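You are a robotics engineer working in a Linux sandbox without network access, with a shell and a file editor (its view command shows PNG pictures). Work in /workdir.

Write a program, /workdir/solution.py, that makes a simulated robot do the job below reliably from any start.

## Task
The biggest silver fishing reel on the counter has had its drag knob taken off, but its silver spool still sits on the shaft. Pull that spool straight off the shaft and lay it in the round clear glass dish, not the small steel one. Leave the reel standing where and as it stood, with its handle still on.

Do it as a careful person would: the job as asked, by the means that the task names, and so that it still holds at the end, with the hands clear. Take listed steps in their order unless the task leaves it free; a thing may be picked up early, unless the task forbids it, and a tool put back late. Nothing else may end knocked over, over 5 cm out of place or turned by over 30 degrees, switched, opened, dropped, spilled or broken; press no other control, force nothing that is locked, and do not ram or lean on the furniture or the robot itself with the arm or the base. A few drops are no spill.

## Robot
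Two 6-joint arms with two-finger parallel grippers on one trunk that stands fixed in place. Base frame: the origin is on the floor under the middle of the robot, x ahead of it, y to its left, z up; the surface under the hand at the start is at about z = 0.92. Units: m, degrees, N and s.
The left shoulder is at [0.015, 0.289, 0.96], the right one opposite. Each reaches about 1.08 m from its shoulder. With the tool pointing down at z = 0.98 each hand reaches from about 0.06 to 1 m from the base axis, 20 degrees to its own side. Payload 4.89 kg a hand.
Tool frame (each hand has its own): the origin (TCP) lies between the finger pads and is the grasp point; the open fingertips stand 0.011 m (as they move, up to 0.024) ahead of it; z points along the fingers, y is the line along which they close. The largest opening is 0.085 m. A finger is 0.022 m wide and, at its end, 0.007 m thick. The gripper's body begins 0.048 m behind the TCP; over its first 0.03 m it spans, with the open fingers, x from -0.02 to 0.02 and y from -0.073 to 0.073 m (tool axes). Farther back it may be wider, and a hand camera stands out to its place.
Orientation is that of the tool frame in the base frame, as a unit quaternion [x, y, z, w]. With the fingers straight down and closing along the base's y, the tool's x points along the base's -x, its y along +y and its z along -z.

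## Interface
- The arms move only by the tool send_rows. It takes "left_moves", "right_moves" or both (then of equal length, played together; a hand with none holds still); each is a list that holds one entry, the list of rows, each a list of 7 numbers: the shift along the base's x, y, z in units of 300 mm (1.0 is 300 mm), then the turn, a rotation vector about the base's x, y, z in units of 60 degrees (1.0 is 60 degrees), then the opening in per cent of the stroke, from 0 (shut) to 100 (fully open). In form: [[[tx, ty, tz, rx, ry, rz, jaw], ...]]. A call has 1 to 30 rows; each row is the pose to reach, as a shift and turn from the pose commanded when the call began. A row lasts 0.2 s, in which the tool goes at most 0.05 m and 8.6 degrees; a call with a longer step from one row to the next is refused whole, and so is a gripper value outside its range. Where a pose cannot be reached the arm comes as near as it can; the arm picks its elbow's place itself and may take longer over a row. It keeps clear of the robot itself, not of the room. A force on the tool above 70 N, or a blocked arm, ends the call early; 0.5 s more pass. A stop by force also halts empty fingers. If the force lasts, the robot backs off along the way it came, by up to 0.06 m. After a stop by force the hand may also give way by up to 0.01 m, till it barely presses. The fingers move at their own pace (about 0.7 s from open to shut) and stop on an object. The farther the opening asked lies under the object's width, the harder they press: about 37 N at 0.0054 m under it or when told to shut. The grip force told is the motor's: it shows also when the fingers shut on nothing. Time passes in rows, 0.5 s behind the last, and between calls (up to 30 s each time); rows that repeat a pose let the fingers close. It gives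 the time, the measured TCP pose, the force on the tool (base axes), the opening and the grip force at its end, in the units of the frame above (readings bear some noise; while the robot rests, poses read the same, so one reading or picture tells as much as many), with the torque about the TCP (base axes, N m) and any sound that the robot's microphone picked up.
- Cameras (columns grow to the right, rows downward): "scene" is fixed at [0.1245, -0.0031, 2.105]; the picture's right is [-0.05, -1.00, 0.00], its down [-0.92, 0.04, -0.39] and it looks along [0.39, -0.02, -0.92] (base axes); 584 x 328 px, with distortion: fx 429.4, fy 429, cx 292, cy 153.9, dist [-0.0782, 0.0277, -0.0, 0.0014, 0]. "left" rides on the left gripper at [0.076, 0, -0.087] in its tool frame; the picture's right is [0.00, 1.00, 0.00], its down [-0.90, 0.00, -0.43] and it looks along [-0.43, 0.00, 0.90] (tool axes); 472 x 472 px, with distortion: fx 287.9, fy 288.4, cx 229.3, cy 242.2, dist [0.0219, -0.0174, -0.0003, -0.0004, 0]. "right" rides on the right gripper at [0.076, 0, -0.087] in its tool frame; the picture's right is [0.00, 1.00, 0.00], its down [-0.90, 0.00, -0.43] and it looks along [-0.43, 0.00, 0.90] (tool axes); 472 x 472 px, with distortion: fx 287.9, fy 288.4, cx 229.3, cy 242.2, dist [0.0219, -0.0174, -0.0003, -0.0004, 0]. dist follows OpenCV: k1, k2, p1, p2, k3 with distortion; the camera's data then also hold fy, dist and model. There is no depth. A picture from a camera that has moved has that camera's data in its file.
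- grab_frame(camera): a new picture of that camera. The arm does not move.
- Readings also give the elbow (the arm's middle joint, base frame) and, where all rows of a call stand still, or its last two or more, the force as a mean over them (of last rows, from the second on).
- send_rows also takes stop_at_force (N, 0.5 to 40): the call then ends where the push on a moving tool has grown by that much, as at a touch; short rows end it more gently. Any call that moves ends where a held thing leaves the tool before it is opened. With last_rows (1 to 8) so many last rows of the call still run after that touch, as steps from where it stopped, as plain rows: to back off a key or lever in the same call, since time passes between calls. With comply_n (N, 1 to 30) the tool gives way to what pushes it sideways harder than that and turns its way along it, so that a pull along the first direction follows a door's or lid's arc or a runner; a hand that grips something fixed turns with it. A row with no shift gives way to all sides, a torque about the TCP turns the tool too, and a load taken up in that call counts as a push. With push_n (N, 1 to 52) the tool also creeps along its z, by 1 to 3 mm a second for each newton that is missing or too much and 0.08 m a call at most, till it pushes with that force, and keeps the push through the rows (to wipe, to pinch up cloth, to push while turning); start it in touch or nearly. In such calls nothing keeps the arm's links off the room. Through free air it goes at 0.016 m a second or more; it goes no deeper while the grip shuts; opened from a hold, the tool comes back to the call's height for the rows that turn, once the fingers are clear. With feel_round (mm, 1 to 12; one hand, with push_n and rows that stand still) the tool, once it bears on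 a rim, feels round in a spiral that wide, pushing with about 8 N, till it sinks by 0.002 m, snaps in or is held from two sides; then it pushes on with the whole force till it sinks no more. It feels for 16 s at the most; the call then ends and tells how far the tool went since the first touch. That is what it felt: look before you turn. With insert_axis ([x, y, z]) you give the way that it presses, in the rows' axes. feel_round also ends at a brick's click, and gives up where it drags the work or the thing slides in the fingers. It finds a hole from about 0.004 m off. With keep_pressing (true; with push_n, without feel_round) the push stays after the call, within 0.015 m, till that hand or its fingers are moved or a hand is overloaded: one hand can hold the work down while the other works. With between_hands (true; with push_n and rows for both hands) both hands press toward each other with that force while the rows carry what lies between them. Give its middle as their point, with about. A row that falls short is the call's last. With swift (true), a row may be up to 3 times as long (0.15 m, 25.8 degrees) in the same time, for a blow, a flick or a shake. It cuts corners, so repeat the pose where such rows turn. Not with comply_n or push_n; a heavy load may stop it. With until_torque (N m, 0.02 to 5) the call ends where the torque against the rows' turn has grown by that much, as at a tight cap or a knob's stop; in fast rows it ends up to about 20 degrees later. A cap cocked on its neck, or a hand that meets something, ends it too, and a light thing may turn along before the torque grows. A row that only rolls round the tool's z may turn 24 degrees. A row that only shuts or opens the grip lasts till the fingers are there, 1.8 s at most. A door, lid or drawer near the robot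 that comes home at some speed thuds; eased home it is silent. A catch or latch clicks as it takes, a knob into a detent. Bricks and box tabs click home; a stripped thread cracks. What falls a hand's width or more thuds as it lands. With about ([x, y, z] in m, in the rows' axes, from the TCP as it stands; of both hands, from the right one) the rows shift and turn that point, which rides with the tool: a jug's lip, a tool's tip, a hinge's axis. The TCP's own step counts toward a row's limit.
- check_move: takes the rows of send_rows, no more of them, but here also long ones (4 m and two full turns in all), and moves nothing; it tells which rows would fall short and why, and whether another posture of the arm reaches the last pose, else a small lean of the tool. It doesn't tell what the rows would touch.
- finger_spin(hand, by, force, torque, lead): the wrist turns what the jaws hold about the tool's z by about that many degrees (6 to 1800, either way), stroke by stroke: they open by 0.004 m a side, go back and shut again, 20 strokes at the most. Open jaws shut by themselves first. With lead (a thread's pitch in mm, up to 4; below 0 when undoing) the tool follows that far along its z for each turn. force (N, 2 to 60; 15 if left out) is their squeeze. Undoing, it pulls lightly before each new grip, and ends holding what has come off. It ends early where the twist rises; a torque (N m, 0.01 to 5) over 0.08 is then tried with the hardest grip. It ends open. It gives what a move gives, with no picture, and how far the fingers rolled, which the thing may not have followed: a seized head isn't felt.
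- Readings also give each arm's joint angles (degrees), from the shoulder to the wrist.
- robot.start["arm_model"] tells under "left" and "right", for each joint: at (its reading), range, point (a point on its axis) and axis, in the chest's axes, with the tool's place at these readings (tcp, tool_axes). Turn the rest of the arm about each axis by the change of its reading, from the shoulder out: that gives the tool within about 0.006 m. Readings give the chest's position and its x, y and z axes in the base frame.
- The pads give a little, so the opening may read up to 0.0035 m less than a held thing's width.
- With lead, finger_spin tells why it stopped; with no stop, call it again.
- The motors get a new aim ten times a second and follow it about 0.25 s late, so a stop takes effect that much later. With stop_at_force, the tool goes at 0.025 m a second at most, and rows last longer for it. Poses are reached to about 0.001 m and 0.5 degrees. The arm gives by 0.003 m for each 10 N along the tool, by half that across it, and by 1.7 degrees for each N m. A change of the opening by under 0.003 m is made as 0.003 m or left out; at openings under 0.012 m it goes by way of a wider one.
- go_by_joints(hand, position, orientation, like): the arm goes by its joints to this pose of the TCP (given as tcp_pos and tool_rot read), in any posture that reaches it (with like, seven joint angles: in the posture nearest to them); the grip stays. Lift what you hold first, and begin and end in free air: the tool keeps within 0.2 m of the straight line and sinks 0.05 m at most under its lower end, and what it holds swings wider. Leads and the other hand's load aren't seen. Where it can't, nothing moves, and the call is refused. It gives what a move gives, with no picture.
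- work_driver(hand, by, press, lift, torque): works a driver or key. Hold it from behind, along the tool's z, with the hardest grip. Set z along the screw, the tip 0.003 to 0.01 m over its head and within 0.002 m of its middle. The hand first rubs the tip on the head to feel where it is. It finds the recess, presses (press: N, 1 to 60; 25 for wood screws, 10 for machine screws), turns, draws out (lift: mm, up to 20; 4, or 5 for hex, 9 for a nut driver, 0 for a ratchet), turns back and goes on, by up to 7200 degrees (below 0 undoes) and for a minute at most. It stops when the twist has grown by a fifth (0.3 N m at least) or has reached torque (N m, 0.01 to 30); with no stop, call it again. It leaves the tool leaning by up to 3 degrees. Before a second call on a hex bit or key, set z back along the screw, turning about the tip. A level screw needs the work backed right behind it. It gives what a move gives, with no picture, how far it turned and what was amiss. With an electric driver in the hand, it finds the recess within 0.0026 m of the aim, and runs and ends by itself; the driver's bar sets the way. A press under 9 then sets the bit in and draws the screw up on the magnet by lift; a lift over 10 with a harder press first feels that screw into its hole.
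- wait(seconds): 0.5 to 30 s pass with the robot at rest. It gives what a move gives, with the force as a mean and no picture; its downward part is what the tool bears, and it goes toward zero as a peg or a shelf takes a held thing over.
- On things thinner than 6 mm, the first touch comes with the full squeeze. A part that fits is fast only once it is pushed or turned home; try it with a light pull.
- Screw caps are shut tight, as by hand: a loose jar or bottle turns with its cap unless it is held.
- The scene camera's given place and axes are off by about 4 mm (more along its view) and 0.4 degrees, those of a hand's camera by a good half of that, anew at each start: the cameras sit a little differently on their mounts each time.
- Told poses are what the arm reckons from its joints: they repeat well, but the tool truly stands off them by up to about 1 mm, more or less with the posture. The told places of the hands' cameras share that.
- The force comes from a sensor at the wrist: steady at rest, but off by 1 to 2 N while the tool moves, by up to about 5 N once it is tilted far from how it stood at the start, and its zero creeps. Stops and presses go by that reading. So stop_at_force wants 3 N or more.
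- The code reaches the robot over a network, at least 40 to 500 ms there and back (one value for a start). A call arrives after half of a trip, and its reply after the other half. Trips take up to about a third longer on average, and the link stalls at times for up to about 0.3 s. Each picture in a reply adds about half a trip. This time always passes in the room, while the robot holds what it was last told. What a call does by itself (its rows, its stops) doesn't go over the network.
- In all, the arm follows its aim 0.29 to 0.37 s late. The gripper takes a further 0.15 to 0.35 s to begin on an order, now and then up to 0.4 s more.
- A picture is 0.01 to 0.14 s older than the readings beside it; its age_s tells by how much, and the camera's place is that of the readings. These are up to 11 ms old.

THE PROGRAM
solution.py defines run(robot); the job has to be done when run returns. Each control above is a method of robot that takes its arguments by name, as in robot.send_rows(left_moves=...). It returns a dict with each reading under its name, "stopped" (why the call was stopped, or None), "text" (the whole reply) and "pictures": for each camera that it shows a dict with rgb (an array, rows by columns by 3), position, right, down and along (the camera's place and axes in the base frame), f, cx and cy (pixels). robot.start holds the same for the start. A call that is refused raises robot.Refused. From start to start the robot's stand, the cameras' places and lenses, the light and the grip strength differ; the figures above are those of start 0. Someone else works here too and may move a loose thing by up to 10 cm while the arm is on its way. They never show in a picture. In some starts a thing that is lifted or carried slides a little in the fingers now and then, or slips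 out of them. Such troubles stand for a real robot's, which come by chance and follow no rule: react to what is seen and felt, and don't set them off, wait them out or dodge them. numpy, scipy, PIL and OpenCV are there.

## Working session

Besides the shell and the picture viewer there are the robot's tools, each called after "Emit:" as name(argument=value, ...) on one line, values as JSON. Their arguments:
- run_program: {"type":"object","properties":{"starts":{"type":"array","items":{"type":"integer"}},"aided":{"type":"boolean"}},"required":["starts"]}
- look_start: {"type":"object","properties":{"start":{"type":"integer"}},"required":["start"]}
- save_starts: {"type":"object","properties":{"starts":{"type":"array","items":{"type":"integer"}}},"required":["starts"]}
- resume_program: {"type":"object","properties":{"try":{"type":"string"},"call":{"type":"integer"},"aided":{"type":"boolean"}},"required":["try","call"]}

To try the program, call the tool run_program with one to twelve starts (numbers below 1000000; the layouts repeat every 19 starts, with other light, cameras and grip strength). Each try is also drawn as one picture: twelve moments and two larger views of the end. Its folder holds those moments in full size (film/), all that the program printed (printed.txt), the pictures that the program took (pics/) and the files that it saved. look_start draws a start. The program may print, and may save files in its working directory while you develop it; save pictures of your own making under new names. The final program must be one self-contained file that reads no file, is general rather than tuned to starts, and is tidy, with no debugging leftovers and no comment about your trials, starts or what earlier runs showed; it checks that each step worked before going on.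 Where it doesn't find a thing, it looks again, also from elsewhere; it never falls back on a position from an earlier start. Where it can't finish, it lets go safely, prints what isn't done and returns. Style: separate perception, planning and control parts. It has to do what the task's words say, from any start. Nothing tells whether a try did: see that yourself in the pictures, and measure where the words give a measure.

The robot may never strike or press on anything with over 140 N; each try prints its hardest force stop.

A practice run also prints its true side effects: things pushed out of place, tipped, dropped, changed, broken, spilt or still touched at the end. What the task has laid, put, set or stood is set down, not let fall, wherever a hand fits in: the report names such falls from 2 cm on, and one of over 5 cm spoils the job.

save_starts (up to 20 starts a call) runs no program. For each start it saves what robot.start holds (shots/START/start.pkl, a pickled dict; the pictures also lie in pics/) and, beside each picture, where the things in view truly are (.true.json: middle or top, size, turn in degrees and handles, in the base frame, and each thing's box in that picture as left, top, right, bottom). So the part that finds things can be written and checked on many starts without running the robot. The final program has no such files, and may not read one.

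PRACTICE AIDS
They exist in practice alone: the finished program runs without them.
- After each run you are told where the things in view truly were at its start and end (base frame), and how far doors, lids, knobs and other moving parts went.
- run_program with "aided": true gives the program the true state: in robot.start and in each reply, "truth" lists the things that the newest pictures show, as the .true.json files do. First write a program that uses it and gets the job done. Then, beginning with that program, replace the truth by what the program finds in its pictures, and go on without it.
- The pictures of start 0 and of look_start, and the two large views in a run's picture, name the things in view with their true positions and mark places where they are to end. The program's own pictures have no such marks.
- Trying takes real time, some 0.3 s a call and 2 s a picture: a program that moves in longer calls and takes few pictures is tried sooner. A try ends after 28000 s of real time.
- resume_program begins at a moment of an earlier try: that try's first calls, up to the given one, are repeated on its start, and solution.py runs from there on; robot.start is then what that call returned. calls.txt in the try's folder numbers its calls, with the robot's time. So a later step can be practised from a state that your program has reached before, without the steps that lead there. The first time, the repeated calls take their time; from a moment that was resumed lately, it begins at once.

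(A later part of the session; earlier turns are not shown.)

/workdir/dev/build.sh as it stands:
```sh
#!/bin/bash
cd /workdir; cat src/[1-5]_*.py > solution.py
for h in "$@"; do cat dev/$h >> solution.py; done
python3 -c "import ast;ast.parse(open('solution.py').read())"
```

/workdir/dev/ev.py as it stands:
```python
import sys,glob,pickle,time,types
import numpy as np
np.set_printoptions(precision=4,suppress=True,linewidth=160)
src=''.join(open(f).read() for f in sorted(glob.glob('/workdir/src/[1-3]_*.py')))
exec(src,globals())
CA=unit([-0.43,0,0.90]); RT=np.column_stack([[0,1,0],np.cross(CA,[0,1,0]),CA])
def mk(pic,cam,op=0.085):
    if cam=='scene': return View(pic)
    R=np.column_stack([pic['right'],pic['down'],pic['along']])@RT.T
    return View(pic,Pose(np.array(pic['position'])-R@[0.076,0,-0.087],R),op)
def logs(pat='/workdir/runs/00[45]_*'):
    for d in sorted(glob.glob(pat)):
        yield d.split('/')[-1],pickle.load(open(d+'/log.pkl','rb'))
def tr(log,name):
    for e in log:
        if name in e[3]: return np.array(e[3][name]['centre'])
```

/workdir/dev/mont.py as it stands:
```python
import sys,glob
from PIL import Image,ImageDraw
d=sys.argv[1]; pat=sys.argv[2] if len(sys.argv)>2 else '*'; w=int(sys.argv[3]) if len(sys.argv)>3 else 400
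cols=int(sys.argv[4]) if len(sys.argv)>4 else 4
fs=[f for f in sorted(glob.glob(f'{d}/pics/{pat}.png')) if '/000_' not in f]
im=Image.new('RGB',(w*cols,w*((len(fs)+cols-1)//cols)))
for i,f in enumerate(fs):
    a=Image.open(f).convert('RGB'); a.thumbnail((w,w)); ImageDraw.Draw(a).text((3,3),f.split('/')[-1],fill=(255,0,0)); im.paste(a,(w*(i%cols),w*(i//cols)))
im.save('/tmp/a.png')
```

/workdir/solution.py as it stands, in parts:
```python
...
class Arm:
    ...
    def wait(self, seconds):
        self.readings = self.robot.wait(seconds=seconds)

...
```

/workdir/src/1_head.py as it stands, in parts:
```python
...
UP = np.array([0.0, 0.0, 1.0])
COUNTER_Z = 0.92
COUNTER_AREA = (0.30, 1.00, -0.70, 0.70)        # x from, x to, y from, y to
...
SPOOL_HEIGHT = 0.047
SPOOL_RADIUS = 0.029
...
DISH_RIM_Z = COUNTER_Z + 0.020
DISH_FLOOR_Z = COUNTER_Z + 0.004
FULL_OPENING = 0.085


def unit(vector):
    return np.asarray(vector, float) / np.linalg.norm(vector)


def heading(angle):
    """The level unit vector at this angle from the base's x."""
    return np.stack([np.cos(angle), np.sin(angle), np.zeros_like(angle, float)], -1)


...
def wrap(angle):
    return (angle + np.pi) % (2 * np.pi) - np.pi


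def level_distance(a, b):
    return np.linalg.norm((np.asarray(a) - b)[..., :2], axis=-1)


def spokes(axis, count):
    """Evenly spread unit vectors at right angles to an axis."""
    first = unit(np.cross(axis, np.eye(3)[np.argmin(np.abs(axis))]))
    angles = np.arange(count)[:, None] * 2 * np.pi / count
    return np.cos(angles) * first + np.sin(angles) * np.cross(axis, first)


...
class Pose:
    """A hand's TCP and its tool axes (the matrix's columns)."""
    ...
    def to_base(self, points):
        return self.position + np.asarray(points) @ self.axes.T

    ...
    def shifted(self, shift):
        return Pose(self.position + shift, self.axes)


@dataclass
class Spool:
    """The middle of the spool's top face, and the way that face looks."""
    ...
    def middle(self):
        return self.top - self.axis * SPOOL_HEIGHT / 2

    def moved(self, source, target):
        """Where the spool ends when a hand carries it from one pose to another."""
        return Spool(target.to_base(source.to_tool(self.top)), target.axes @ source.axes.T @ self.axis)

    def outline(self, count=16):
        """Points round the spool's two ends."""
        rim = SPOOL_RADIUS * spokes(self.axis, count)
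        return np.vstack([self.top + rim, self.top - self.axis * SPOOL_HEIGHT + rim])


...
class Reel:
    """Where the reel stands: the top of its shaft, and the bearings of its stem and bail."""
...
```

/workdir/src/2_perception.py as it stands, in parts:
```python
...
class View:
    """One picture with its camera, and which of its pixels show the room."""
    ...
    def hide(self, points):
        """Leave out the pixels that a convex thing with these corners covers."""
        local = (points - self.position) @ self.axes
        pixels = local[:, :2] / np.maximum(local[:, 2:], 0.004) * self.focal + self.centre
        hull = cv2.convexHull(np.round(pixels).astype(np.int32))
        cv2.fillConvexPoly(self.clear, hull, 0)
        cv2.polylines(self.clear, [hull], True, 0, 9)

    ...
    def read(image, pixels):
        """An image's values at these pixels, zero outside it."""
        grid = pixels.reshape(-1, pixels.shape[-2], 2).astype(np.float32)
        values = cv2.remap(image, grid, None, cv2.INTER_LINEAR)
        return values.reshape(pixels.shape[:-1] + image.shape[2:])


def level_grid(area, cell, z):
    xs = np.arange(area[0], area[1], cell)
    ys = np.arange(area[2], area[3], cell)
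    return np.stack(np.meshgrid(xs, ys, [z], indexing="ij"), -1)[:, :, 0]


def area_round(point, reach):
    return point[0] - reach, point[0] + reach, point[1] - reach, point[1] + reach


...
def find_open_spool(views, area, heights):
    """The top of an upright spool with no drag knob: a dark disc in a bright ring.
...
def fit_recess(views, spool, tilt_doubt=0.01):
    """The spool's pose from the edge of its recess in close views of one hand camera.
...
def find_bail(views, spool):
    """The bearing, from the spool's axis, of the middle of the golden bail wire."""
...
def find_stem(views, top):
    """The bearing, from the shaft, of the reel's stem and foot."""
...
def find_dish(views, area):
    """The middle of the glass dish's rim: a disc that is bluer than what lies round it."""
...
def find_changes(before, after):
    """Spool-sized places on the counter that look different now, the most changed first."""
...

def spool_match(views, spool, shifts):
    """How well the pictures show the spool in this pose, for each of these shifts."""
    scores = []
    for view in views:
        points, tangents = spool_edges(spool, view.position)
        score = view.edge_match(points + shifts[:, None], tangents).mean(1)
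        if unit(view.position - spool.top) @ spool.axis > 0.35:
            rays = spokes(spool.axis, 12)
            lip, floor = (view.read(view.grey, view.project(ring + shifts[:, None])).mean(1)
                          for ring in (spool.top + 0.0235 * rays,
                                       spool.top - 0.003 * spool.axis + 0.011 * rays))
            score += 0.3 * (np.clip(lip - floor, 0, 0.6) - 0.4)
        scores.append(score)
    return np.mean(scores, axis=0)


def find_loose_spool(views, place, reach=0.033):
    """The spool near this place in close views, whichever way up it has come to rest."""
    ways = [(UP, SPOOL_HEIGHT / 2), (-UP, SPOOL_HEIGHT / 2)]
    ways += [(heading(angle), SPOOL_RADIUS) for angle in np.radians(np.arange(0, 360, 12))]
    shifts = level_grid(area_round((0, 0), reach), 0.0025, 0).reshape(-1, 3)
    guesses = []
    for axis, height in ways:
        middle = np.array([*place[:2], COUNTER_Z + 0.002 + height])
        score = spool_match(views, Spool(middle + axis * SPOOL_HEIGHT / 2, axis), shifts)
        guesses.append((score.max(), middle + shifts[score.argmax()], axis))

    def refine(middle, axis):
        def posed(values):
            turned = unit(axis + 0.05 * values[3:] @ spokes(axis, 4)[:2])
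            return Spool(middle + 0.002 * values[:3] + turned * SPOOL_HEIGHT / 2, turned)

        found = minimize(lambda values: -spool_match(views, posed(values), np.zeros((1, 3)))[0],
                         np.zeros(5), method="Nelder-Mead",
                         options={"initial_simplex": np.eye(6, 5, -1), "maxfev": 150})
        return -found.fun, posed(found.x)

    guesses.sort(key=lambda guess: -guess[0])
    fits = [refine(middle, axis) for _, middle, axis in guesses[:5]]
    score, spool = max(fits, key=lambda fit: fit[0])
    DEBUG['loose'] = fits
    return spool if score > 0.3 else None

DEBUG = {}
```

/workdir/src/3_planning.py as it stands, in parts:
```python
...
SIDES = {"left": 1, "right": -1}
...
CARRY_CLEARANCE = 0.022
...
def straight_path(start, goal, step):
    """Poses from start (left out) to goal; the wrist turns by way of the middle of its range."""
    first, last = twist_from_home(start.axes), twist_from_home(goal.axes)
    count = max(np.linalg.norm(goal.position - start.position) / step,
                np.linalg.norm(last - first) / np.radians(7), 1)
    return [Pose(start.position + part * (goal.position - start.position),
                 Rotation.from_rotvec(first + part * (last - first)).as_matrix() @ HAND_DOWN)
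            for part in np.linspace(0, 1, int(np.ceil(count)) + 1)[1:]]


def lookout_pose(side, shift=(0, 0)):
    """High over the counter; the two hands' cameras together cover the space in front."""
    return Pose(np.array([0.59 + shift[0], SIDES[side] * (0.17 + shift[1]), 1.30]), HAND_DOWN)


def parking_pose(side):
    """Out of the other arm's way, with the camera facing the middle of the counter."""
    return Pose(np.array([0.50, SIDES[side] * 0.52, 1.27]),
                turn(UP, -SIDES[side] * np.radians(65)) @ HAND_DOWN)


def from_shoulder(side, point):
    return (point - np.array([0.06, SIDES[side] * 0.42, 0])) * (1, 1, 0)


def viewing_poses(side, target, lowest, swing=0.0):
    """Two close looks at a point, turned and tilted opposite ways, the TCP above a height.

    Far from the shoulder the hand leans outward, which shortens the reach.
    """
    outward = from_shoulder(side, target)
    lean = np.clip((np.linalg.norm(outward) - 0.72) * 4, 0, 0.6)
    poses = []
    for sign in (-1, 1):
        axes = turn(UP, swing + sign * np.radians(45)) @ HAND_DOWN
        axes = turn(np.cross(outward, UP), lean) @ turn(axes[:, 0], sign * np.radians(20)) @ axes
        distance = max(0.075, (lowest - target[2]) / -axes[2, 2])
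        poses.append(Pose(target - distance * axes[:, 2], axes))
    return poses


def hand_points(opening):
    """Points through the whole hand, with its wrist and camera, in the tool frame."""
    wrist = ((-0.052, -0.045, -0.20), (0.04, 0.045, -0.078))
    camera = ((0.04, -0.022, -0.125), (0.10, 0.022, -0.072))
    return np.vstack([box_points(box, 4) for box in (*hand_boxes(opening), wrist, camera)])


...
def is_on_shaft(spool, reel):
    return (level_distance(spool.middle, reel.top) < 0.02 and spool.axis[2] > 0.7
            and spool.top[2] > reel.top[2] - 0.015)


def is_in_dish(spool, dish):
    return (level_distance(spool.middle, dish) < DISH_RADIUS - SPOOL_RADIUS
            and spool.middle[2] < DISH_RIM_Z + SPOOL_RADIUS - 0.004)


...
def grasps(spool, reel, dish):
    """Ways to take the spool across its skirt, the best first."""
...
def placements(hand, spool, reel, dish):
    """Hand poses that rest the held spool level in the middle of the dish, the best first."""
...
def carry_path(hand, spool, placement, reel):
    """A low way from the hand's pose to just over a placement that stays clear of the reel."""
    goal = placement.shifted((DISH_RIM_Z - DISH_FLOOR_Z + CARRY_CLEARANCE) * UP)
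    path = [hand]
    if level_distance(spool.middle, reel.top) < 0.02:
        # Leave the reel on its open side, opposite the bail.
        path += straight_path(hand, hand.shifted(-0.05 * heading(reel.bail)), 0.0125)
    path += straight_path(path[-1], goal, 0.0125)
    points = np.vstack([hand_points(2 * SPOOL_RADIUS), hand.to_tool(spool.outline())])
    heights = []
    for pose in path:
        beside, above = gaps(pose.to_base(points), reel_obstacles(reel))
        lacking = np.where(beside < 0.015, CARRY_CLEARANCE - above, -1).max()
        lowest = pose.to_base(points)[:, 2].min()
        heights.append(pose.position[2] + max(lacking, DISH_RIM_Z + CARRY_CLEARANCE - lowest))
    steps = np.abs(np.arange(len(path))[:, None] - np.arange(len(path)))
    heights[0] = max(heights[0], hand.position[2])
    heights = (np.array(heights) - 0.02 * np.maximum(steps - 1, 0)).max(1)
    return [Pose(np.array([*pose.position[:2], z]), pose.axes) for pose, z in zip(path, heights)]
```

```bash
cd /workdir && cat > src/4_control.py <<'EOF'


# --------------------------------------------------------------------------------- control

ROW_SHIFT, ROW_TURN = 0.3, np.radians(60)       # the units of a row
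ROWS_PER_CALL = 28
TOUCH_FORCE = 3.5


class Arm:
    """One arm with its gripper and camera."""

    def __init__(self, robot, side):
        self.robot, self.side = robot, side
        self.readings = robot.start
        self.jaw = min(self.opening, FULL_OPENING)

    @property
    def pose(self):
        return Pose(np.array(self.readings[self.side + "_tcp_pos"], float),
                    Rotation.from_quat(self.readings[self.side + "_tool_rot"]).as_matrix())

    @property
    def opening(self):
        return self.readings[self.side + "_opening"]

    def rows(self, poses):
        now = self.pose
        return {self.side + "_moves": [[
            [*map(float, (pose.position - now.position) / ROW_SHIFT),
             *map(float, Rotation.from_matrix(pose.axes @ now.axes.T).as_rotvec() / ROW_TURN),
             float(100 * self.jaw / FULL_OPENING)] for pose in poses]]}

    def follow(self, poses, **options):
        """Go through these poses, one a row. True when the hand got to the last unhindered."""
        for first in range(0, len(poses), ROWS_PER_CALL):
            part = poses[first:first + ROWS_PER_CALL]
            self.readings = self.robot.send_rows(**self.rows(part + part[-1:]), **options)
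            off = Rotation.from_matrix(self.pose.axes @ part[-1].axes.T).magnitude()
            if (self.readings["stopped"] or off > np.radians(1.5)
                    or np.linalg.norm(self.pose.position - part[-1].position) > 0.003):
                return False
        return True

    def move(self, goal, step=0.04, **options):
        return self.follow(straight_path(self.pose, goal, step), **options)

    def rise_to(self, height, step=0.02):
        """Go straight up to at least this height."""
        lacking = height - self.pose.position[2]
        return lacking < 0.001 or self.move(self.pose.shifted(lacking * UP), step)

    def lower_to_touch(self, depth):
        """Go straight down, at most this far. True when something was touched."""
        self.move(self.pose.shifted(-depth * UP), 0.003, stop_at_force=TOUCH_FORCE)
        return bool(self.readings["stopped"])

    def can_reach(self, *poses):
        """Can the hand go through these poses, one after the other, from where it is?"""
        path = [self.pose]
        for pose in poses:
            path += straight_path(path[-1], pose, 0.1)[::-4][::-1]
        return "every row is in reach" in self.robot.check_move(**self.rows(path[1:]))["text"]

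    def set_jaw(self, opening):
        if opening != self.jaw:
            self.jaw = opening
            self.follow([self.pose] * 3)

    def load(self):
        """The downward force on the tool, as a mean over a short rest."""
        self.readings = self.robot.wait(seconds=0.6)
        return -self.readings[self.side + "_mean force"][2]

    def holds_spool(self):
        return self.jaw == 0 and SPOOL_HEIGHT - 0.006 < self.opening < 2 * SPOOL_RADIUS + 0.006

    def look(self):
        picture = self.robot.grab_frame(camera=self.side)["pictures"][self.side]
        return View(picture, self.pose, self.opening)
EOF
python3 - <<'EOF'
import re
p='/workdir/src/2_perception.py'
s=open(p).read()
s=s.replace('''    return spool if score > 0.3 else None

DEBUG = {}''','''    return spool if score > 0.3 else None


def find_seated_spool(views, place):
    """The spool on the reel's shaft, somewhere round this place, in close views."""
    rough = find_open_spool(views, area_round(place, SEARCH_REACH), REEL_HEIGHTS)
    tilted = rough and fit_recess(views, rough, tilt_doubt=0.2)
    if tilted and tilted.axis[2] > np.cos(np.radians(6)):
        return fit_recess(views, Spool(tilted.top, UP))
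    return tilted


def find_slide(view, spool):
    """How far the held spool has slid down from where it was gripped, if the picture shows it."""
    slides = np.arange(-0.008, 0.04, 0.001)
    score = spool_match([view], spool, -slides[:, None] * UP)
    return max(slides[score.argmax()], 0) if score.max() > 0.2 else None

DEBUG = {}
''')
open(p,'w').write(s)
p='/workdir/src/1_head.py'
s=open(p).read()
s=s.replace('''FULL_OPENING = 0.085
''','''REEL_HEIGHTS = COUNTER_Z + np.arange(0.11, 0.165, 0.01)     # where a standing reel's top may be
SEARCH_REACH = 0.13                             # things may be moved between two looks
FULL_OPENING = 0.085
''')
open(p,'w').write(s)
p='/workdir/src/3_planning.py'
s=open(p).read()
s=s.replace("np.radians(7), 1)","np.radians(6.5), 1)")
open(p,'w').write(s)
EOF
cat > src/5_job.py <<'EOF'


# ------------------------------------------------------------------------------------- job

ATTEMPTS = 8
LOOKOUT_SHIFTS = ((0, 0), (0.12, 0.05), (-0.08, 0.16), (0.05, 0.26))
HOVER_HEIGHT = 0.045                            # over the grasp, for a last look
RELEASE_OPENING = 0.068
STUCK_LOAD = 2.2                                # more than the spool alone weighs, in newtons
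UNSEEN_SLIDE = 0.03                             # allowed for when the held spool does not show


class Unfinished(Exception):
    """The job cannot be carried on."""


class Setback(Unfinished):
    """A step went wrong; looking again and starting over may mend it."""


class Job:
    """The steps of the job, and what has been seen so far."""

    def __init__(self, robot):
        self.robot = robot
        self.arms = [Arm(robot, side) for side in SIDES]
        self.arm = None             # the arm at work
        self.overview = None        # the counter as it looked before anything was touched
        self.place = None           # where the spool was last seen
        self.reel = None
        self.dish = None
        self.gripped = None         # the hand's pose and the spool's when the fingers shut

    @property
    def free_height(self):
        """A height of the TCP at which the empty hand passes over the reel."""
        return (self.reel.top[2] if self.reel else REEL_HEIGHTS[-1] - 0.02) + 0.06

    def do(self):
        self.survey()
        for _ in range(ATTEMPTS):
            try:
                self.grip(*self.locate_spool())
                self.lift()
                self.lay_in_dish()
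                return self.confirm()
            except Setback as reason:
                print(f"Looking again: {reason}.")
                self.let_go()
        raise Unfinished("every attempt went wrong")

    def look_over_counter(self, shift=(0, 0)):
        """Views from both hands, held high, and from the scene camera."""
        for arm in sorted(self.arms, key=lambda arm: arm is not self.arm):
            arm.rise_to(self.free_height)
            arm.move(lookout_pose(arm.side, shift))
        self.arm = None
        scene = View(self.robot.grab_frame(camera="scene")["pictures"]["scene"])
        return [arm.look() for arm in self.arms] + [scene]

    def survey(self):
        """Find roughly where the reel and the dish are."""
        for shift in LOOKOUT_SHIFTS:
            views = self.look_over_counter(shift)
            self.overview = self.overview or views
            spool = find_open_spool(views[:2], COUNTER_AREA, REEL_HEIGHTS)
            dish = find_dish(views[:2], COUNTER_AREA)
            self.place = spool.top if spool else self.place
            self.dish = self.dish if dish is None else dish
            if self.place is not None and self.dish is not None:
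                return
        raise Unfinished(f"the {'reel' if self.place is None else 'glass dish'} was not found")

    def take_arm(self, *places):
        """Put the arm to work that has the shorter reach to these places, and park the other."""
        arm, other = sorted(self.arms, key=lambda arm: max(
            np.linalg.norm(from_shoulder(arm.side, place)) for place in places))
        if arm is not self.arm:
            other.rise_to(self.free_height)
            other.move(parking_pose(other.side))
            self.arm = arm

    def look_closely(self, place, swing=0.0):
        self.arm.rise_to(self.free_height)
        views = []
        for pose in viewing_poses(self.arm.side, place, self.free_height, swing):
            self.arm.move(pose)
            views.append(self.arm.look())
        return views

    def likely_places(self):
        """Where to look for the spool: where it last was, then wherever the counter has changed."""
        yield self.place, 0.0
        views = self.look_over_counter()
        seated = find_open_spool(views[:2], COUNTER_AREA, REEL_HEIGHTS)
        places = ([seated.top] if seated else []) + find_changes(self.overview, views)
        for swing in np.radians([0, 40]):
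            for place in places + [self.place]:
                yield place, swing

    def locate_spool(self):
        """The spool's pose and the close views that show it, on the shaft or off it."""
        for place, swing in self.likely_places():
            self.take_arm(place, self.dish)
            views = self.look_closely(place, swing)
            spool = find_seated_spool(views, place)
            if spool:
                self.measure_reel(views, spool)
            elif self.gripped:
                spool = find_loose_spool(views, place)
            if spool and self.reel:
                self.place = spool.top
                return spool, views
        raise Unfinished("the spool was not found")

    def measure_reel(self, views, spool):
        bail, stem = find_bail(views, spool), find_stem(views, spool.top)
        if bail is not None and stem is not None:
            self.reel = Reel(spool.top, stem, bail)
        elif self.reel and not is_on_shaft(spool, self.reel):
            self.reel = None

    def look_again(self, spool, views):
        """Add a view from where the hand is; gives the spool's pose if it has stayed put."""
        views.append(self.arm.look())
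        seen = fit_recess(views, spool) if spool.axis[2] > 0.9 else refit_spool(views, spool)
        if seen is None or np.linalg.norm(seen.top - spool.top) > 0.008:
            raise Setback("the spool is not where it was")
        return seen

    def grip(self, spool, views):
        """Come down over the spool, centre the fingers on it by sight and shut them."""
        arm = self.arm
        grasp = next((grasp for grasp in grasps(spool, self.reel, self.dish) if arm.can_reach(
            grasp.pose.at_height(self.free_height), grasp.pose)), None)
        if grasp is None:
            raise Unfinished("no hand can get at the spool")
        arm.set_jaw(grasp.opening)
        seen = spool
        for lift, step in ((None, 0.04), (HOVER_HEIGHT, 0.02)):
            goal = grasp.pose.at_height(self.free_height) if lift is None else grasp.pose.shifted(lift * UP)
            if not arm.move(goal, step):
                raise Setback("the hand did not get over the spool")
        seen = self.look_again(seen, views)
        arm.move(grasp.pose.shifted(seen.top - spool.top + (HOVER_HEIGHT - 0.005) * UP), 0.005)
        if arm.lower_to_touch(HOVER_HEIGHT - 0.005):
            raise Setback("the fingers met something on their way down")
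        seen = self.look_again(seen, views)
        arm.move(grasp.pose.shifted(seen.top - spool.top), 0.002, stop_at_force=TOUCH_FORCE)
        self.empty_load = arm.load()
        arm.set_jaw(0)
        if not arm.holds_spool():
            arm.set_jaw(grasp.opening)
            raise Setback("the fingers did not shut on the spool")
        self.gripped = arm.pose, seen

    def check_hold(self):
        """Where the held spool is now, and a view past it."""
        if not self.arm.holds_spool():
            raise Setback("the spool slipped out of the fingers")
        hand, spool = self.gripped
        spool = spool.moved(hand, self.arm.pose)
        view = self.arm.look()
        slide = find_slide(view, spool)
        spool = Spool(spool.top - (UNSEEN_SLIDE if slide is None else slide) * UP, spool.axis)
        view.hide(spool.outline())
        self.place = spool.top
        return spool, view

    def lift(self):
        """Draw the spool straight up, making sure that the reel stays behind."""
        arm, (hand, spool) = self.arm, self.gripped
        seated = is_on_shaft(spool, self.reel)
        way = spool.axis if seated else UP
        arm.move(hand.shifted(0.006 * way), 0.002)
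        if arm.holds_spool() and arm.load() - self.empty_load > STUCK_LOAD:
            arm.move(hand, 0.002)
            arm.set_jaw(RELEASE_OPENING)
            raise Setback("the spool did not come free")
        clear = (self.reel.top[2] if seated else DISH_RIM_Z) + CARRY_CLEARANCE
        for _ in range(4):
            lacking = clear - spool.moved(hand, arm.pose).outline()[:, 2].min()
            if lacking < 0.003:
                return
            if arm.holds_spool():
                arm.move(arm.pose.shifted(lacking * way), 0.008)
            spool, _ = self.check_hold()
            hand = arm.pose
        raise Setback("the spool could not be lifted clear")

    def carry_over_dish(self, spool):
        arm = self.arm
        for placement in placements(arm.pose, spool, self.reel, self.dish):
            path = carry_path(arm.pose, spool, placement, self.reel)
            if arm.can_reach(*path[::4], path[-1], placement):
                if arm.rise_to(path[0].position[2], 0.008):
                    arm.follow(path[1:])
                return
        raise Unfinished("the dish is out of reach")

    def find_dish_again(self, view):
        """Check on the dish with the spool in hand; if it does not show, look from elsewhere."""
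        area = area_round(self.dish, SEARCH_REACH)
        dish = find_dish([view], area)
        if dish is None:
            other = next(arm for arm in self.arms if arm is not self.arm)
            dish = find_dish([other.look()], area)
        if dish is None:
            self.arm.rise_to(self.free_height + 0.06)
            dish = find_dish([self.check_hold()[1]], COUNTER_AREA)
        if dish is None:
            raise Unfinished("the glass dish is gone from view")
        self.dish = dish

    def lay_in_dish(self):
        """Carry the spool low to the dish, set it down on its floor and open the fingers."""
        arm = self.arm
        spool, _ = self.check_hold()
        for _ in range(5):
            self.carry_over_dish(spool)
            spool, view = self.check_hold()
            self.find_dish_again(view)
            spool, _ = self.check_hold()
            if level_distance(spool.middle, self.dish) > 0.008:
                continue
            touched = arm.lower_to_touch(spool.outline()[:, 2].min() - DISH_FLOOR_Z + 0.01)
            spool, _ = self.check_hold()
            if touched and spool.outline()[:, 2].min() < DISH_FLOOR_Z + 0.01:
                arm.set_jaw(RELEASE_OPENING)
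                return self.let_go()
        raise Unfinished("the spool could not be set down in the dish")

    def confirm(self):
        """See that the spool lies in the dish and that the reel stands as it stood."""
        views = self.look_closely(self.dish)
        dish = find_dish(views, area_round(self.dish, SEARCH_REACH))
        self.dish = self.dish if dish is None else dish
        spool = find_loose_spool(views, self.dish)
        if spool is None or not is_in_dish(spool, self.dish):
            raise Setback("the spool does not show in the dish")
        views = self.look_closely(self.reel.top)
        stem = find_stem(views, self.reel.top)
        if stem is None or abs(wrap(stem - self.reel.stem)) > np.radians(15):
            print("The spool is in the dish, but the reel does not show where and as it stood.")
        else:
            print("Done: the spool is in the glass dish and the reel stands as it stood.")

    def let_go(self):
        """Set down whatever the hand holds, and raise the hand clear."""
        arm = self.arm
        if arm is None:
            return
        if arm.holds_spool():
            arm.lower_to_touch(arm.pose.position[2] - COUNTER_Z)
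            arm.set_jaw(RELEASE_OPENING)
        arm.rise_to(self.free_height, 0.012)
        arm.set_jaw(FULL_OPENING)


def run(robot):
    job = Job(robot)
    try:
        job.do()
    except (Unfinished, robot.Refused) as reason:
        job.let_go()
        print(f"Not done, the spool has not been laid in the dish: {reason}.")
EOF
python3 - <<'EOF'
p='/workdir/src/1_head.py'
s=open(p).read()
s=s.replace('''        return Pose(self.position + shift, self.axes)
''','''        return Pose(self.position + shift, self.axes)

    def at_height(self, z):
        return Pose(np.array([*self.position[:2], z]), self.axes)
''')
open(p,'w').write(s)
p='/workdir/src/3_planning.py'
s=open(p).read()
s=s.replace("    return [Pose(np.array([*pose.position[:2], z]), pose.axes) for pose, z in zip(path, heights)]","    return [pose.at_height(z) for pose, z in zip(path, heights)]")
open(p,'w').write(s)
p='/workdir/src/2_perception.py'
s=open(p).read()
a=s.index('def find_loose_spool'); b=s.index('def find_seated_spool')
s=s[:a]+'''def refine_spool(views, spool):
    """The nearby pose of the spool that matches the pictures best, and how well it does."""
    across = spokes(spool.axis, 4)[:2]

    def posed(values):
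        axis = unit(spool.axis + 0.05 * values[3:] @ across)
        return Spool(spool.middle + 0.002 * values[:3] + axis * SPOOL_HEIGHT / 2, axis)

    found = minimize(lambda values: -spool_match(views, posed(values))[0], np.zeros(5),
                     method="Nelder-Mead",
                     options={"initial_simplex": np.eye(6, 5, -1), "maxfev": 150})
    return posed(found.x), -found.fun


def refit_spool(views, spool):
    """The pose of a loose spool with one more view, or None if that view does not show it."""
    spool, _ = refine_spool(views, spool)
    return spool if spool_match(views[-1:], spool)[0] > 0.2 else None


def find_loose_spool(views, place, reach=0.033):
    """The spool near this place in close views, whichever way up it has come to rest."""
    ways = [(UP, SPOOL_HEIGHT / 2), (-UP, SPOOL_HEIGHT / 2)]
    ways += [(heading(angle), SPOOL_RADIUS) for angle in np.radians(np.arange(0, 360, 12))]
    shifts = level_grid(area_round((0, 0), reach), 0.0025, 0).reshape(-1, 3)
    guesses = []
    for axis, height in ways:
        top = np.array([*place[:2], COUNTER_Z + 0.002 + height]) + axis * SPOOL_HEIGHT / 2
        score = spool_match(views, Spool(top, axis), shifts)
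        guesses.append((score.max(), Spool(top + shifts[score.argmax()], axis)))
    guesses.sort(key=lambda guess: -guess[0])
    fits = [refine_spool(views, guess) for _, guess in guesses[:5]]
    spool, score = max(fits, key=lambda fit: fit[1])
    DEBUG['loose'] = fits
    return spool if score > 0.3 else None


'''+s[b:]
s=s.replace("def spool_match(views, spool, shifts):","def spool_match(views, spool, shifts=np.zeros((1, 3))):")
open(p,'w').write(s)
EOF
cat > dev/trace.py <<'EOF'

# ---- dev tracing
import pickle as _pk, time as _t
np.set_printoptions(precision=4, suppress=True)
LOG = []; TRUTH = {}; VERB = globals().get('VERB', 1)
def P(*a):
    if VERB: print(*a)
    with open('trace.txt', 'a') as f: print(*a, file=f)
def _fmt(x):
    if isinstance(x, Spool): return 'Spool(%s ax %s)' % (x.middle.round(4), x.axis.round(2))
    if isinstance(x, (float, np.floating)): return '%.4f' % x
    if isinstance(x, tuple): return '(' + ', '.join(_fmt(y) for y in x) + ')'
    if isinstance(x, View): return 'view'
    if isinstance(x, list): return '[' + ', '.join(_fmt(y) for y in x) + ']'
    return str(x)
def _wrap(name):
    f = globals()[name]
    def g(*a, **k):
        t = _t.process_time(); r = f(*a, **k)
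        extra = ''
        if name == 'find_dish': extra = '%.2f' % DEBUG['dish'][0].max()
        if name == 'find_stem': extra = '%.2f' % DEBUG['stem'].max()
        if name == 'find_loose_spool': extra = str([round(float(x[1]), 2) for x in DEBUG['loose']])
        if name == 'fit_recess' and 'miss' in DEBUG: extra = '%.2f' % DEBUG['miss'][0]
        P(' ', name, _fmt(r), extra, '%.1fs' % (_t.process_time() - t))
        return r
    globals()[name] = g
for _n in 'find_open_spool fit_recess find_bail find_stem find_dish find_changes find_loose_spool refit_spool find_slide'.split(): _wrap(_n)
def _wrapm(cls, name):
    f = getattr(cls, name)
    def g(self, *a, **k):
        P('>', name, 't=%.0f' % max(x.readings['time'] for x in self.arms), {n[:14]: (TRUTH[n]['centre'], TRUTH[n].get('tilt')) for n in ('big reel spool',) if n in TRUTH} or '')
        return f(self, *a, **k)
    setattr(cls, name, g)
for _n in 'survey locate_spool grip lift lay_in_dish confirm let_go'.split(): _wrapm(Job, _n)
_follow = Arm.follow
def follow(self, poses, **o):
    ok = _follow(self, poses, **o)
    if not ok: P('   short', self.side, self.readings['stopped'], 'at', self.pose.position, 'goal', poses[-1].position, 'op', self.opening)
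    snd = [l[:70] for l in self.readings['text'].split('\n') if 'sound' in l or 'heard' in l]
    if snd: P('   ', snd)
    return ok
Arm.follow = follow
_load = Arm.load
def load(self):
    r = _load(self); P('   load %.2f op %.4f' % (r, self.opening), self.pose.position); return r
Arm.load = load
_reach = Arm.can_reach
def can_reach(self, *p):
    r = _reach(self, *p)
    if not r: P('   no reach', p[-1].position)
    return r
Arm.can_reach = can_reach
_run = run
def run(robot):
    grab = robot.grab_frame
    class R:
        def __getattr__(s, n): return getattr(robot, n)
        def grab_frame(s, camera):
            g = grab(camera=camera); T = {t['name']: t for t in g.get('truth', [])}; TRUTH.update(T)
            LOG.append(('', camera, g['pictures'][camera], T)); return g
    try: _run(R())
    finally: _pk.dump(LOG, open('log.pkl', 'wb'))
EOF
dev/build.sh trace.py
```

```text
(no output)
```

Emit:
run_program(starts=[1], aided=true)

```text
start 1: the program ran to its end; ended at 81 s after 43 calls; force stops 0; side effects: none; picture: runs/009_start1/film.png
truly, at the start (base frame, m): big reel middle [0.696, 0.075, 0.988], turned -90.0 degrees; big reel bail middle [0.72, 0.081, 1.039], turned to -0.0 degrees (shut 0.0, open 140.0); big reel drag knob middle [0.615, 0.35, 0.929], turned -90.0 degrees; glass parts dish middle [0.605, -0.083, 0.93], turned -90.0 degrees; big reel spool middle [0.738, 0.075, 1.033], turned -90.0 degrees; big reel rotor middle [0.738, 0.075, 1.007], turned to -4.5 degrees (shut 0.0, open 360.0); big reel handle middle [0.762, 0.098, 0.964], turned 180.0 degrees; big reel handle grip middle [0.79, 0.153, 0.97], turned to 1.5 degrees (shut 0.0, open 360.0)
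truly, at the end (base frame, m): big reel middle [0.696, 0.074, 0.988], turned -90.0 degrees; big reel bail middle [0.72, 0.08, 1.039], turned to -0.0 degrees (shut 0.0, open 140.0); big reel rotor middle [0.739, 0.074, 1.007], turned to -4.3 degrees (shut 0.0, open 360.0); big reel handle middle [0.762, 0.097, 0.964], turned 180.0 degrees; big reel screw cap middle [0.733, 0.056, 0.957], turned 0.0 degrees; big reel handle grip middle [0.79, 0.152, 0.97], turned to 1.5 degrees (shut 0.0, open 360.0); big reel spool middle [0.606, -0.084, 0.947], turned -90.0 degrees; glass parts dish middle [0.605, -0.083, 0.93], turned -90.0 degrees; crumpled tissue middle [0.93, 0.156, 0.928]; stripped reel drag knob middle [0.937, 0.201, 0.927], turned -55.0 degrees; twisted tissue middle [0.953, -0.021, 0.928]; spool washer middle [0.949, 0.226, 0.92], turned -90.0 degrees; small reel bail middle [1.027, 0.015, 1.01], turned to -0.0 degrees (shut 0.0, open 140.0); small reel drag knob middle [1.041, 0.03, 1.022], turned -129.0 degrees; small reel spool middle [1.043, 0.017, 1.004], turned -129.0 degrees; stripped reel bail middle [1.001, 0.244, 0.955], turned to -0.0 degrees (shut 0.0, open 140.0)
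truly, parts that move: big reel bail turns from 0 (shut) to 140 (open) degrees: -0 at the start, -0 to -0 on the way, -0 at the end; big reel rotor turns from 0 (shut) to 360 (open) degrees: -4.5 at the start, -4.5 to -4.3 on the way, -4.3 at the end; big reel handle grip turns from 0 (shut) to 360 (open) degrees: 1.5 at the start, 1.5 to 1.5 on the way, 1.5 at the end; small reel bail turns from 0 (shut) to 140 (open) degrees: -0 at the start, -0 to -0 on the way, -0 at the end; small reel rotor turns from 0 (shut) to 360 (open) degrees: -1.1 at the start, -1.1 to -1.1 on the way, -1.1 at the end; stripped reel bail turns from 0 (shut) to 140 (open) degrees: -0 at the start, -0 to -0 on the way, -0 at the end
> survey t=0 
  find_open_spool Spool([0.742  0.074  1.0265] ax [0. 0. 1.])  1.1s
  find_dish [ 0.606 -0.084  0.94 ] 0.88 1.5s
> locate_spool t=4 {'big reel spool': ([0.738, 0.075, 1.033], 0)}
  find_open_spool Spool([0.736  0.074  1.0365] ax [0. 0. 1.])  0.1s
  fit_recess Spool([0.7408 0.0744 1.0308] ax [0.   0.01 1.  ]) 0.24 0.1s
  fit_recess Spool([0.7411 0.0745 1.0304] ax [0. 0. 1.]) 0.22 0.0s
  find_bail 2.1991  0.0s
  find_stem 3.1678 0.30 0.1s
> grip t=18 {'big reel spool': ([0.738, 0.075, 1.033], 0)}
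  fit_recess Spool([0.7392 0.0746 1.0328] ax [0. 0. 1.]) 0.28 0.1s
  fit_recess Spool([0.7391 0.0746 1.0329] ax [0.01 0.   1.  ]) 0.26 0.1s
   load -1.04 op 0.0644 [0.7393 0.0746 1.0393]
> lift t=35 {'big reel spool': ([0.738, 0.075, 1.033], 0)}
    ['heard: pop']
   load 0.57 op 0.0576 [0.7391 0.0745 1.0452]
  find_slide 0.0010  0.0s
> lay_in_dish t=40 {'big reel spool': ([0.739, 0.074, 1.1], 0)}
  find_slide 0.0010  0.0s
  find_slide 0.0010  0.0s
  find_dish [ 0.606 -0.084  0.94 ] 0.92 0.1s
  find_slide 0.0010  0.0s
   short left stopped in row 16 (left hand): the force on the tool changed by as much as was asked; the commanded pose now lies on the row's line, as far along as the tool got at [ 0.6066 -0.0836  0.9538] goal [ 0.6063 -0.0835  0.9451] op 0.0576
  find_slide 0.0000  0.0s
> let_go t=54 {'big reel spool': ([0.606, -0.084, 0.947], 0)}
> confirm t=60 {'big reel spool': ([0.606, -0.084, 0.947], 0)}
  find_dish [ 0.606 -0.084  0.94 ] 0.94 0.2s
  find_loose_spool Spool([ 0.6153 -0.0845  0.9334] ax [ 0.01 -0.02  1.  ]) [0.7, 0.55, 0.45, 0.45, 0.45] 3.2s
  find_stem 3.1765 0.27 0.1s
Done: the spool is in the glass dish and the reel stands as it stood.
```

```bash
cd /workdir && python3 dev/mont.py runs/009_start1 '*' 320 5
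```

```text
(no output)
```

View /tmp/a.png

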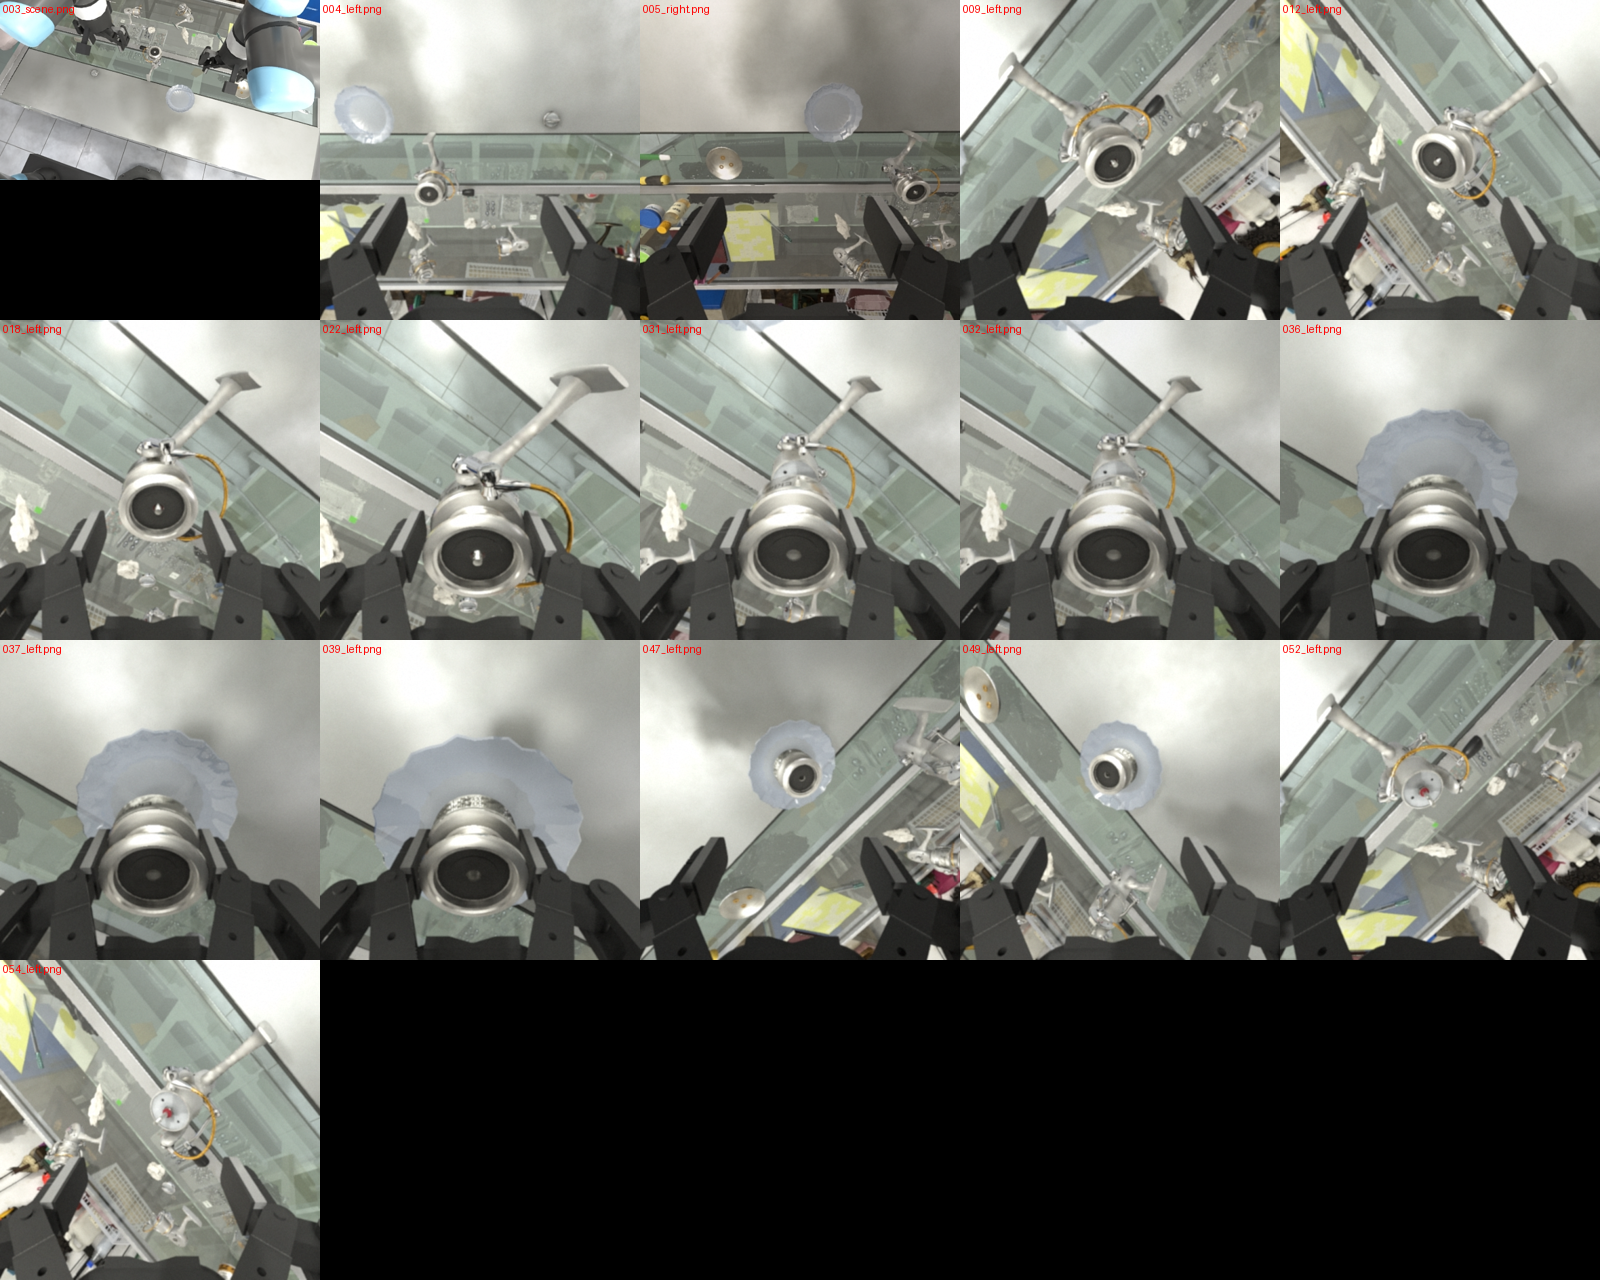

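```bash
cd /workdir && sed -i 's/turn(axes\[:, 0\], sign \* np.radians(20))/turn(axes[:, 0], -sign * np.radians(20))/' src/3_planning.py && python3 - <<'EOF'
exec(open('/workdir/dev/ev.py').read())
for side,t in (('left',[.738,.075,1.056]),('left',[.605,-.083,.94]),('right',[.605,-.083,.94]),('left',[.82,.02,1.056])):
    t=np.array(t)
    for p in viewing_poses(side,t,1.116):
        pts=p.to_base(hand_points(.085))
        print(side,p.position,'cam rel',p.to_base([0.076,0,-0.087])-t,'lowest %.3f'%pts[:,2].min(),'wrist',np.linalg.norm(from_shoulder(side,p.to_base([0,0,-.25]))).round(3))
EOF
cat > dev/h_weigh.py <<'EOF'

def do(self):
    self.survey(); spool, views = self.locate_spool(); arm = self.arm
    arm.load(); self.grip(spool, views); arm.load()
    for k in range(5):
        arm.move(arm.pose.shifted(0.003 * UP), 0.002); arm.load()
    self.lift(); arm.load(); self.lay_in_dish()
    # weigh the reel by its shaft
    R = grasps(spool, self.reel, self.dish)[0].pose
    arm.set_jaw(0.02); arm.move(R.at_height(1.12)); arm.move(R.at_height(1.062), 0.01); arm.load(); arm.look()
    arm.set_jaw(0); arm.load()
    for k in range(3):
        arm.move(arm.pose.shifted(0.002 * UP), 0.002); arm.load(); arm.look(); P(TRUTH['big reel']['centre'])
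    arm.move(arm.pose.shifted(-0.006 * UP), 0.002); arm.set_jaw(0.03); arm.rise_to(1.12)
Job.do = do
EOF
dev/build.sh h_weigh.py trace.py
```

```text
left [0.7459 0.0984 1.1268] cam rel [-0.0359  0.1038  0.1413] lowest 1.100 wrist 0.753
left [0.7457 0.0622 1.1295] cam rel [-0.0369 -0.0815  0.1549] lowest 1.108 wrist 0.816
left [ 0.6392 -0.0272  1.116 ] cam rel [-0.0035  0.1351  0.251 ] lowest 1.088 wrist 0.728
left [ 0.638  -0.1169  1.116 ] cam rel [-0.0049 -0.1038  0.2598] lowest 1.092 wrist 0.854
right [ 0.6503 -0.0377  1.116 ] cam rel [0.0126 0.1201 0.2578] lowest 1.088 wrist 0.787
right [ 0.6503 -0.1283  1.116 ] cam rel [ 0.0126 -0.1201  0.2578] lowest 1.088 wrist 0.691
left [0.8042 0.056  1.1199] cam rel [-0.0781  0.1264  0.0997] lowest 1.098 wrist 0.734
left [0.802  0.0209 1.1288] cam rel [-0.0896 -0.0534  0.1454] lowest 1.107 wrist 0.789
```

Emit:
run_program(starts=[3], aided=true)

```text
start 3: the program ran to its end; ended at 93 s after 68 calls; force stops 0; side effects: none; picture: runs/010_start3/film.png
truly, at the start (base frame, m): big reel middle [0.646, 0.025, 0.988], turned -90.0 degrees; glass parts dish middle [0.555, -0.133, 0.93], turned -90.0 degrees; big reel bail middle [0.67, 0.031, 1.039], turned to -0.0 degrees (shut 0.0, open 140.0); big reel spool middle [0.688, 0.025, 1.033], turned -90.0 degrees; big reel rotor middle [0.688, 0.025, 1.007], turned to -4.5 degrees (shut 0.0, open 360.0); big reel screw cap middle [0.682, 0.007, 0.957], turned -1.0 degrees; big reel drag knob middle [0.565, 0.3, 0.929], turned -90.0 degrees
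truly, at the end (base frame, m): big reel middle [0.647, 0.023, 0.988], turned -89.0 degrees; big reel bail middle [0.671, 0.03, 1.039], turned to -0.0 degrees (shut 0.0, open 140.0); big reel rotor middle [0.69, 0.023, 1.007], turned to -3.4 degrees (shut 0.0, open 360.0); big reel handle middle [0.713, 0.046, 0.964], turned -180.0 degrees; big reel screw cap middle [0.684, 0.005, 0.957], turned 1.0 degrees; big reel handle grip middle [0.74, 0.102, 0.97], turned to 1.5 degrees (shut 0.0, open 360.0); big reel spool middle [0.554, -0.132, 0.947], turned -90.0 degrees; glass parts dish middle [0.555, -0.133, 0.93], turned -90.0 degrees; twisted tissue middle [0.903, -0.071, 0.928]; stripped reel drag knob middle [0.887, 0.15, 0.927], turned -55.0 degrees; small reel bail middle [0.977, -0.035, 1.01], turned to -0.0 degrees (shut 0.0, open 140.0); small reel drag knob middle [0.991, -0.02, 1.022], turned -129.0 degrees; spool washer middle [0.899, 0.176, 0.92], turned -90.0 degrees; small reel spool middle [0.993, -0.033, 1.004], turned -129.0 degrees; small reel rotor middle [0.994, -0.046, 0.986], turned to -1.1 degrees (shut 0.0, open 360.0); small reel screw cap middle [0.985, -0.078, 0.957], turned -82.0 degrees
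truly, parts that move: big reel bail turns from 0 (shut) to 140 (open) degrees: -0 at the start, -0 to -0 on the way, -0 at the end; big reel rotor turns from 0 (shut) to 360 (open) degrees: -4.5 at the start, -4.5 to -3.4 on the way, -3.4 at the end; big reel handle grip turns from 0 (shut) to 360 (open) degrees: 1.5 at the start, 1.5 to 1.5 on the way, 1.5 at the end; small reel bail turns from 0 (shut) to 140 (open) degrees: -0 at the start, -0 to -0 on the way, -0 at the end; stripped reel bail turns from 0 (shut) to 140 (open) degrees: -0 at the start, -0 to -0 on the way, -0 at the end; small reel rotor turns from 0 (shut) to 360 (open) degrees: -1.1 at the start, -1.1 to -1.1 on the way, -1.1 at the end
> survey t=0 
  find_open_spool Spool([0.684  0.024  1.0365] ax [0. 0. 1.])  1.1s
  find_dish [ 0.552 -0.132  0.94 ] 0.92 1.5s
> locate_spool t=4 {'big reel spool': ([0.688, 0.025, 1.033], 0)}
   short left None at [0.6962 0.013  1.1315] goal [0.6975 0.0088 1.1322] op 0.0853
  find_open_spool Spool([0.688  0.02   1.0265] ax [0. 0. 1.])  0.1s
  fit_recess Spool([0.6871 0.0238 1.0328] ax [0.01 0.   1.  ]) 0.16 0.1s
  fit_recess Spool([0.6872 0.0239 1.0328] ax [0. 0. 1.]) 0.15 0.1s
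  find_bail 2.1991  0.0s
  find_stem 3.1503 0.50 0.1s
   load 0.15 op 0.0853 [0.6961 0.0131 1.1314]
> grip t=17 {'big reel spool': ([0.688, 0.025, 1.033], 0)}
  fit_recess Spool([0.6876 0.0241 1.0337] ax [0. 0. 1.]) 0.18 0.1s
  fit_recess Spool([0.6876 0.0241 1.0337] ax [0.01 0.   1.  ]) 0.20 0.1s
   load 0.01 op 0.0644 [0.6885 0.0237 1.0402]
   load -0.12 op 0.0575 [0.6883 0.0239 1.0404]
    ['heard: pop']
   load 0.87 op 0.0575 [0.6883 0.0238 1.0428]
   load 0.87 op 0.0575 [0.6881 0.0241 1.0455]
   load 0.73 op 0.0575 [0.6882 0.0241 1.0487]
   load 0.85 op 0.0575 [0.6883 0.0239 1.0519]
   load 0.90 op 0.0575 [0.6884 0.0239 1.0547]
> lift t=45 {'big reel spool': ([0.688, 0.025, 1.033], 0)}
   load 0.41 op 0.0575 [0.6878 0.0242 1.0467]
  find_slide 0.0020  0.0s
   load 0.94 op 0.0575 [0.6877 0.0242 1.1083]
> lay_in_dish t=52 {'big reel spool': ([0.688, 0.024, 1.1], 0)}
  find_slide 0.0020  0.0s
  find_slide 0.0030  0.0s
  find_dish [ 0.552 -0.134  0.94 ] 0.91 0.1s
  find_slide 0.0020  0.0s
   short left stopped in row 15 (left hand): the force on the tool changed by as much as was asked; the commanded pose now lies on the row's line, as far along as the tool got at [ 0.553  -0.1323  0.955 ] goal [ 0.5527 -0.1322  0.9464] op 0.0575
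  find_slide 0.0030  0.0s
> let_go t=64 {'big reel spool': ([0.553, -0.132, 0.947], 0)}
   load -0.13 op 0.0196 [0.6874 0.0231 1.0618]
   load -0.18 op 0.0043 [0.6874 0.0231 1.0618]
   load 3.01 op 0.0043 [0.6873 0.0233 1.0628]
[0.647, 0.024, 0.989]
   load 3.26 op 0.0043 [0.6875 0.0233 1.0652]
[0.647, 0.023, 0.991]
   load 3.23 op 0.0043 [0.6879 0.0231 1.0671]
[0.647, 0.023, 0.993]
```

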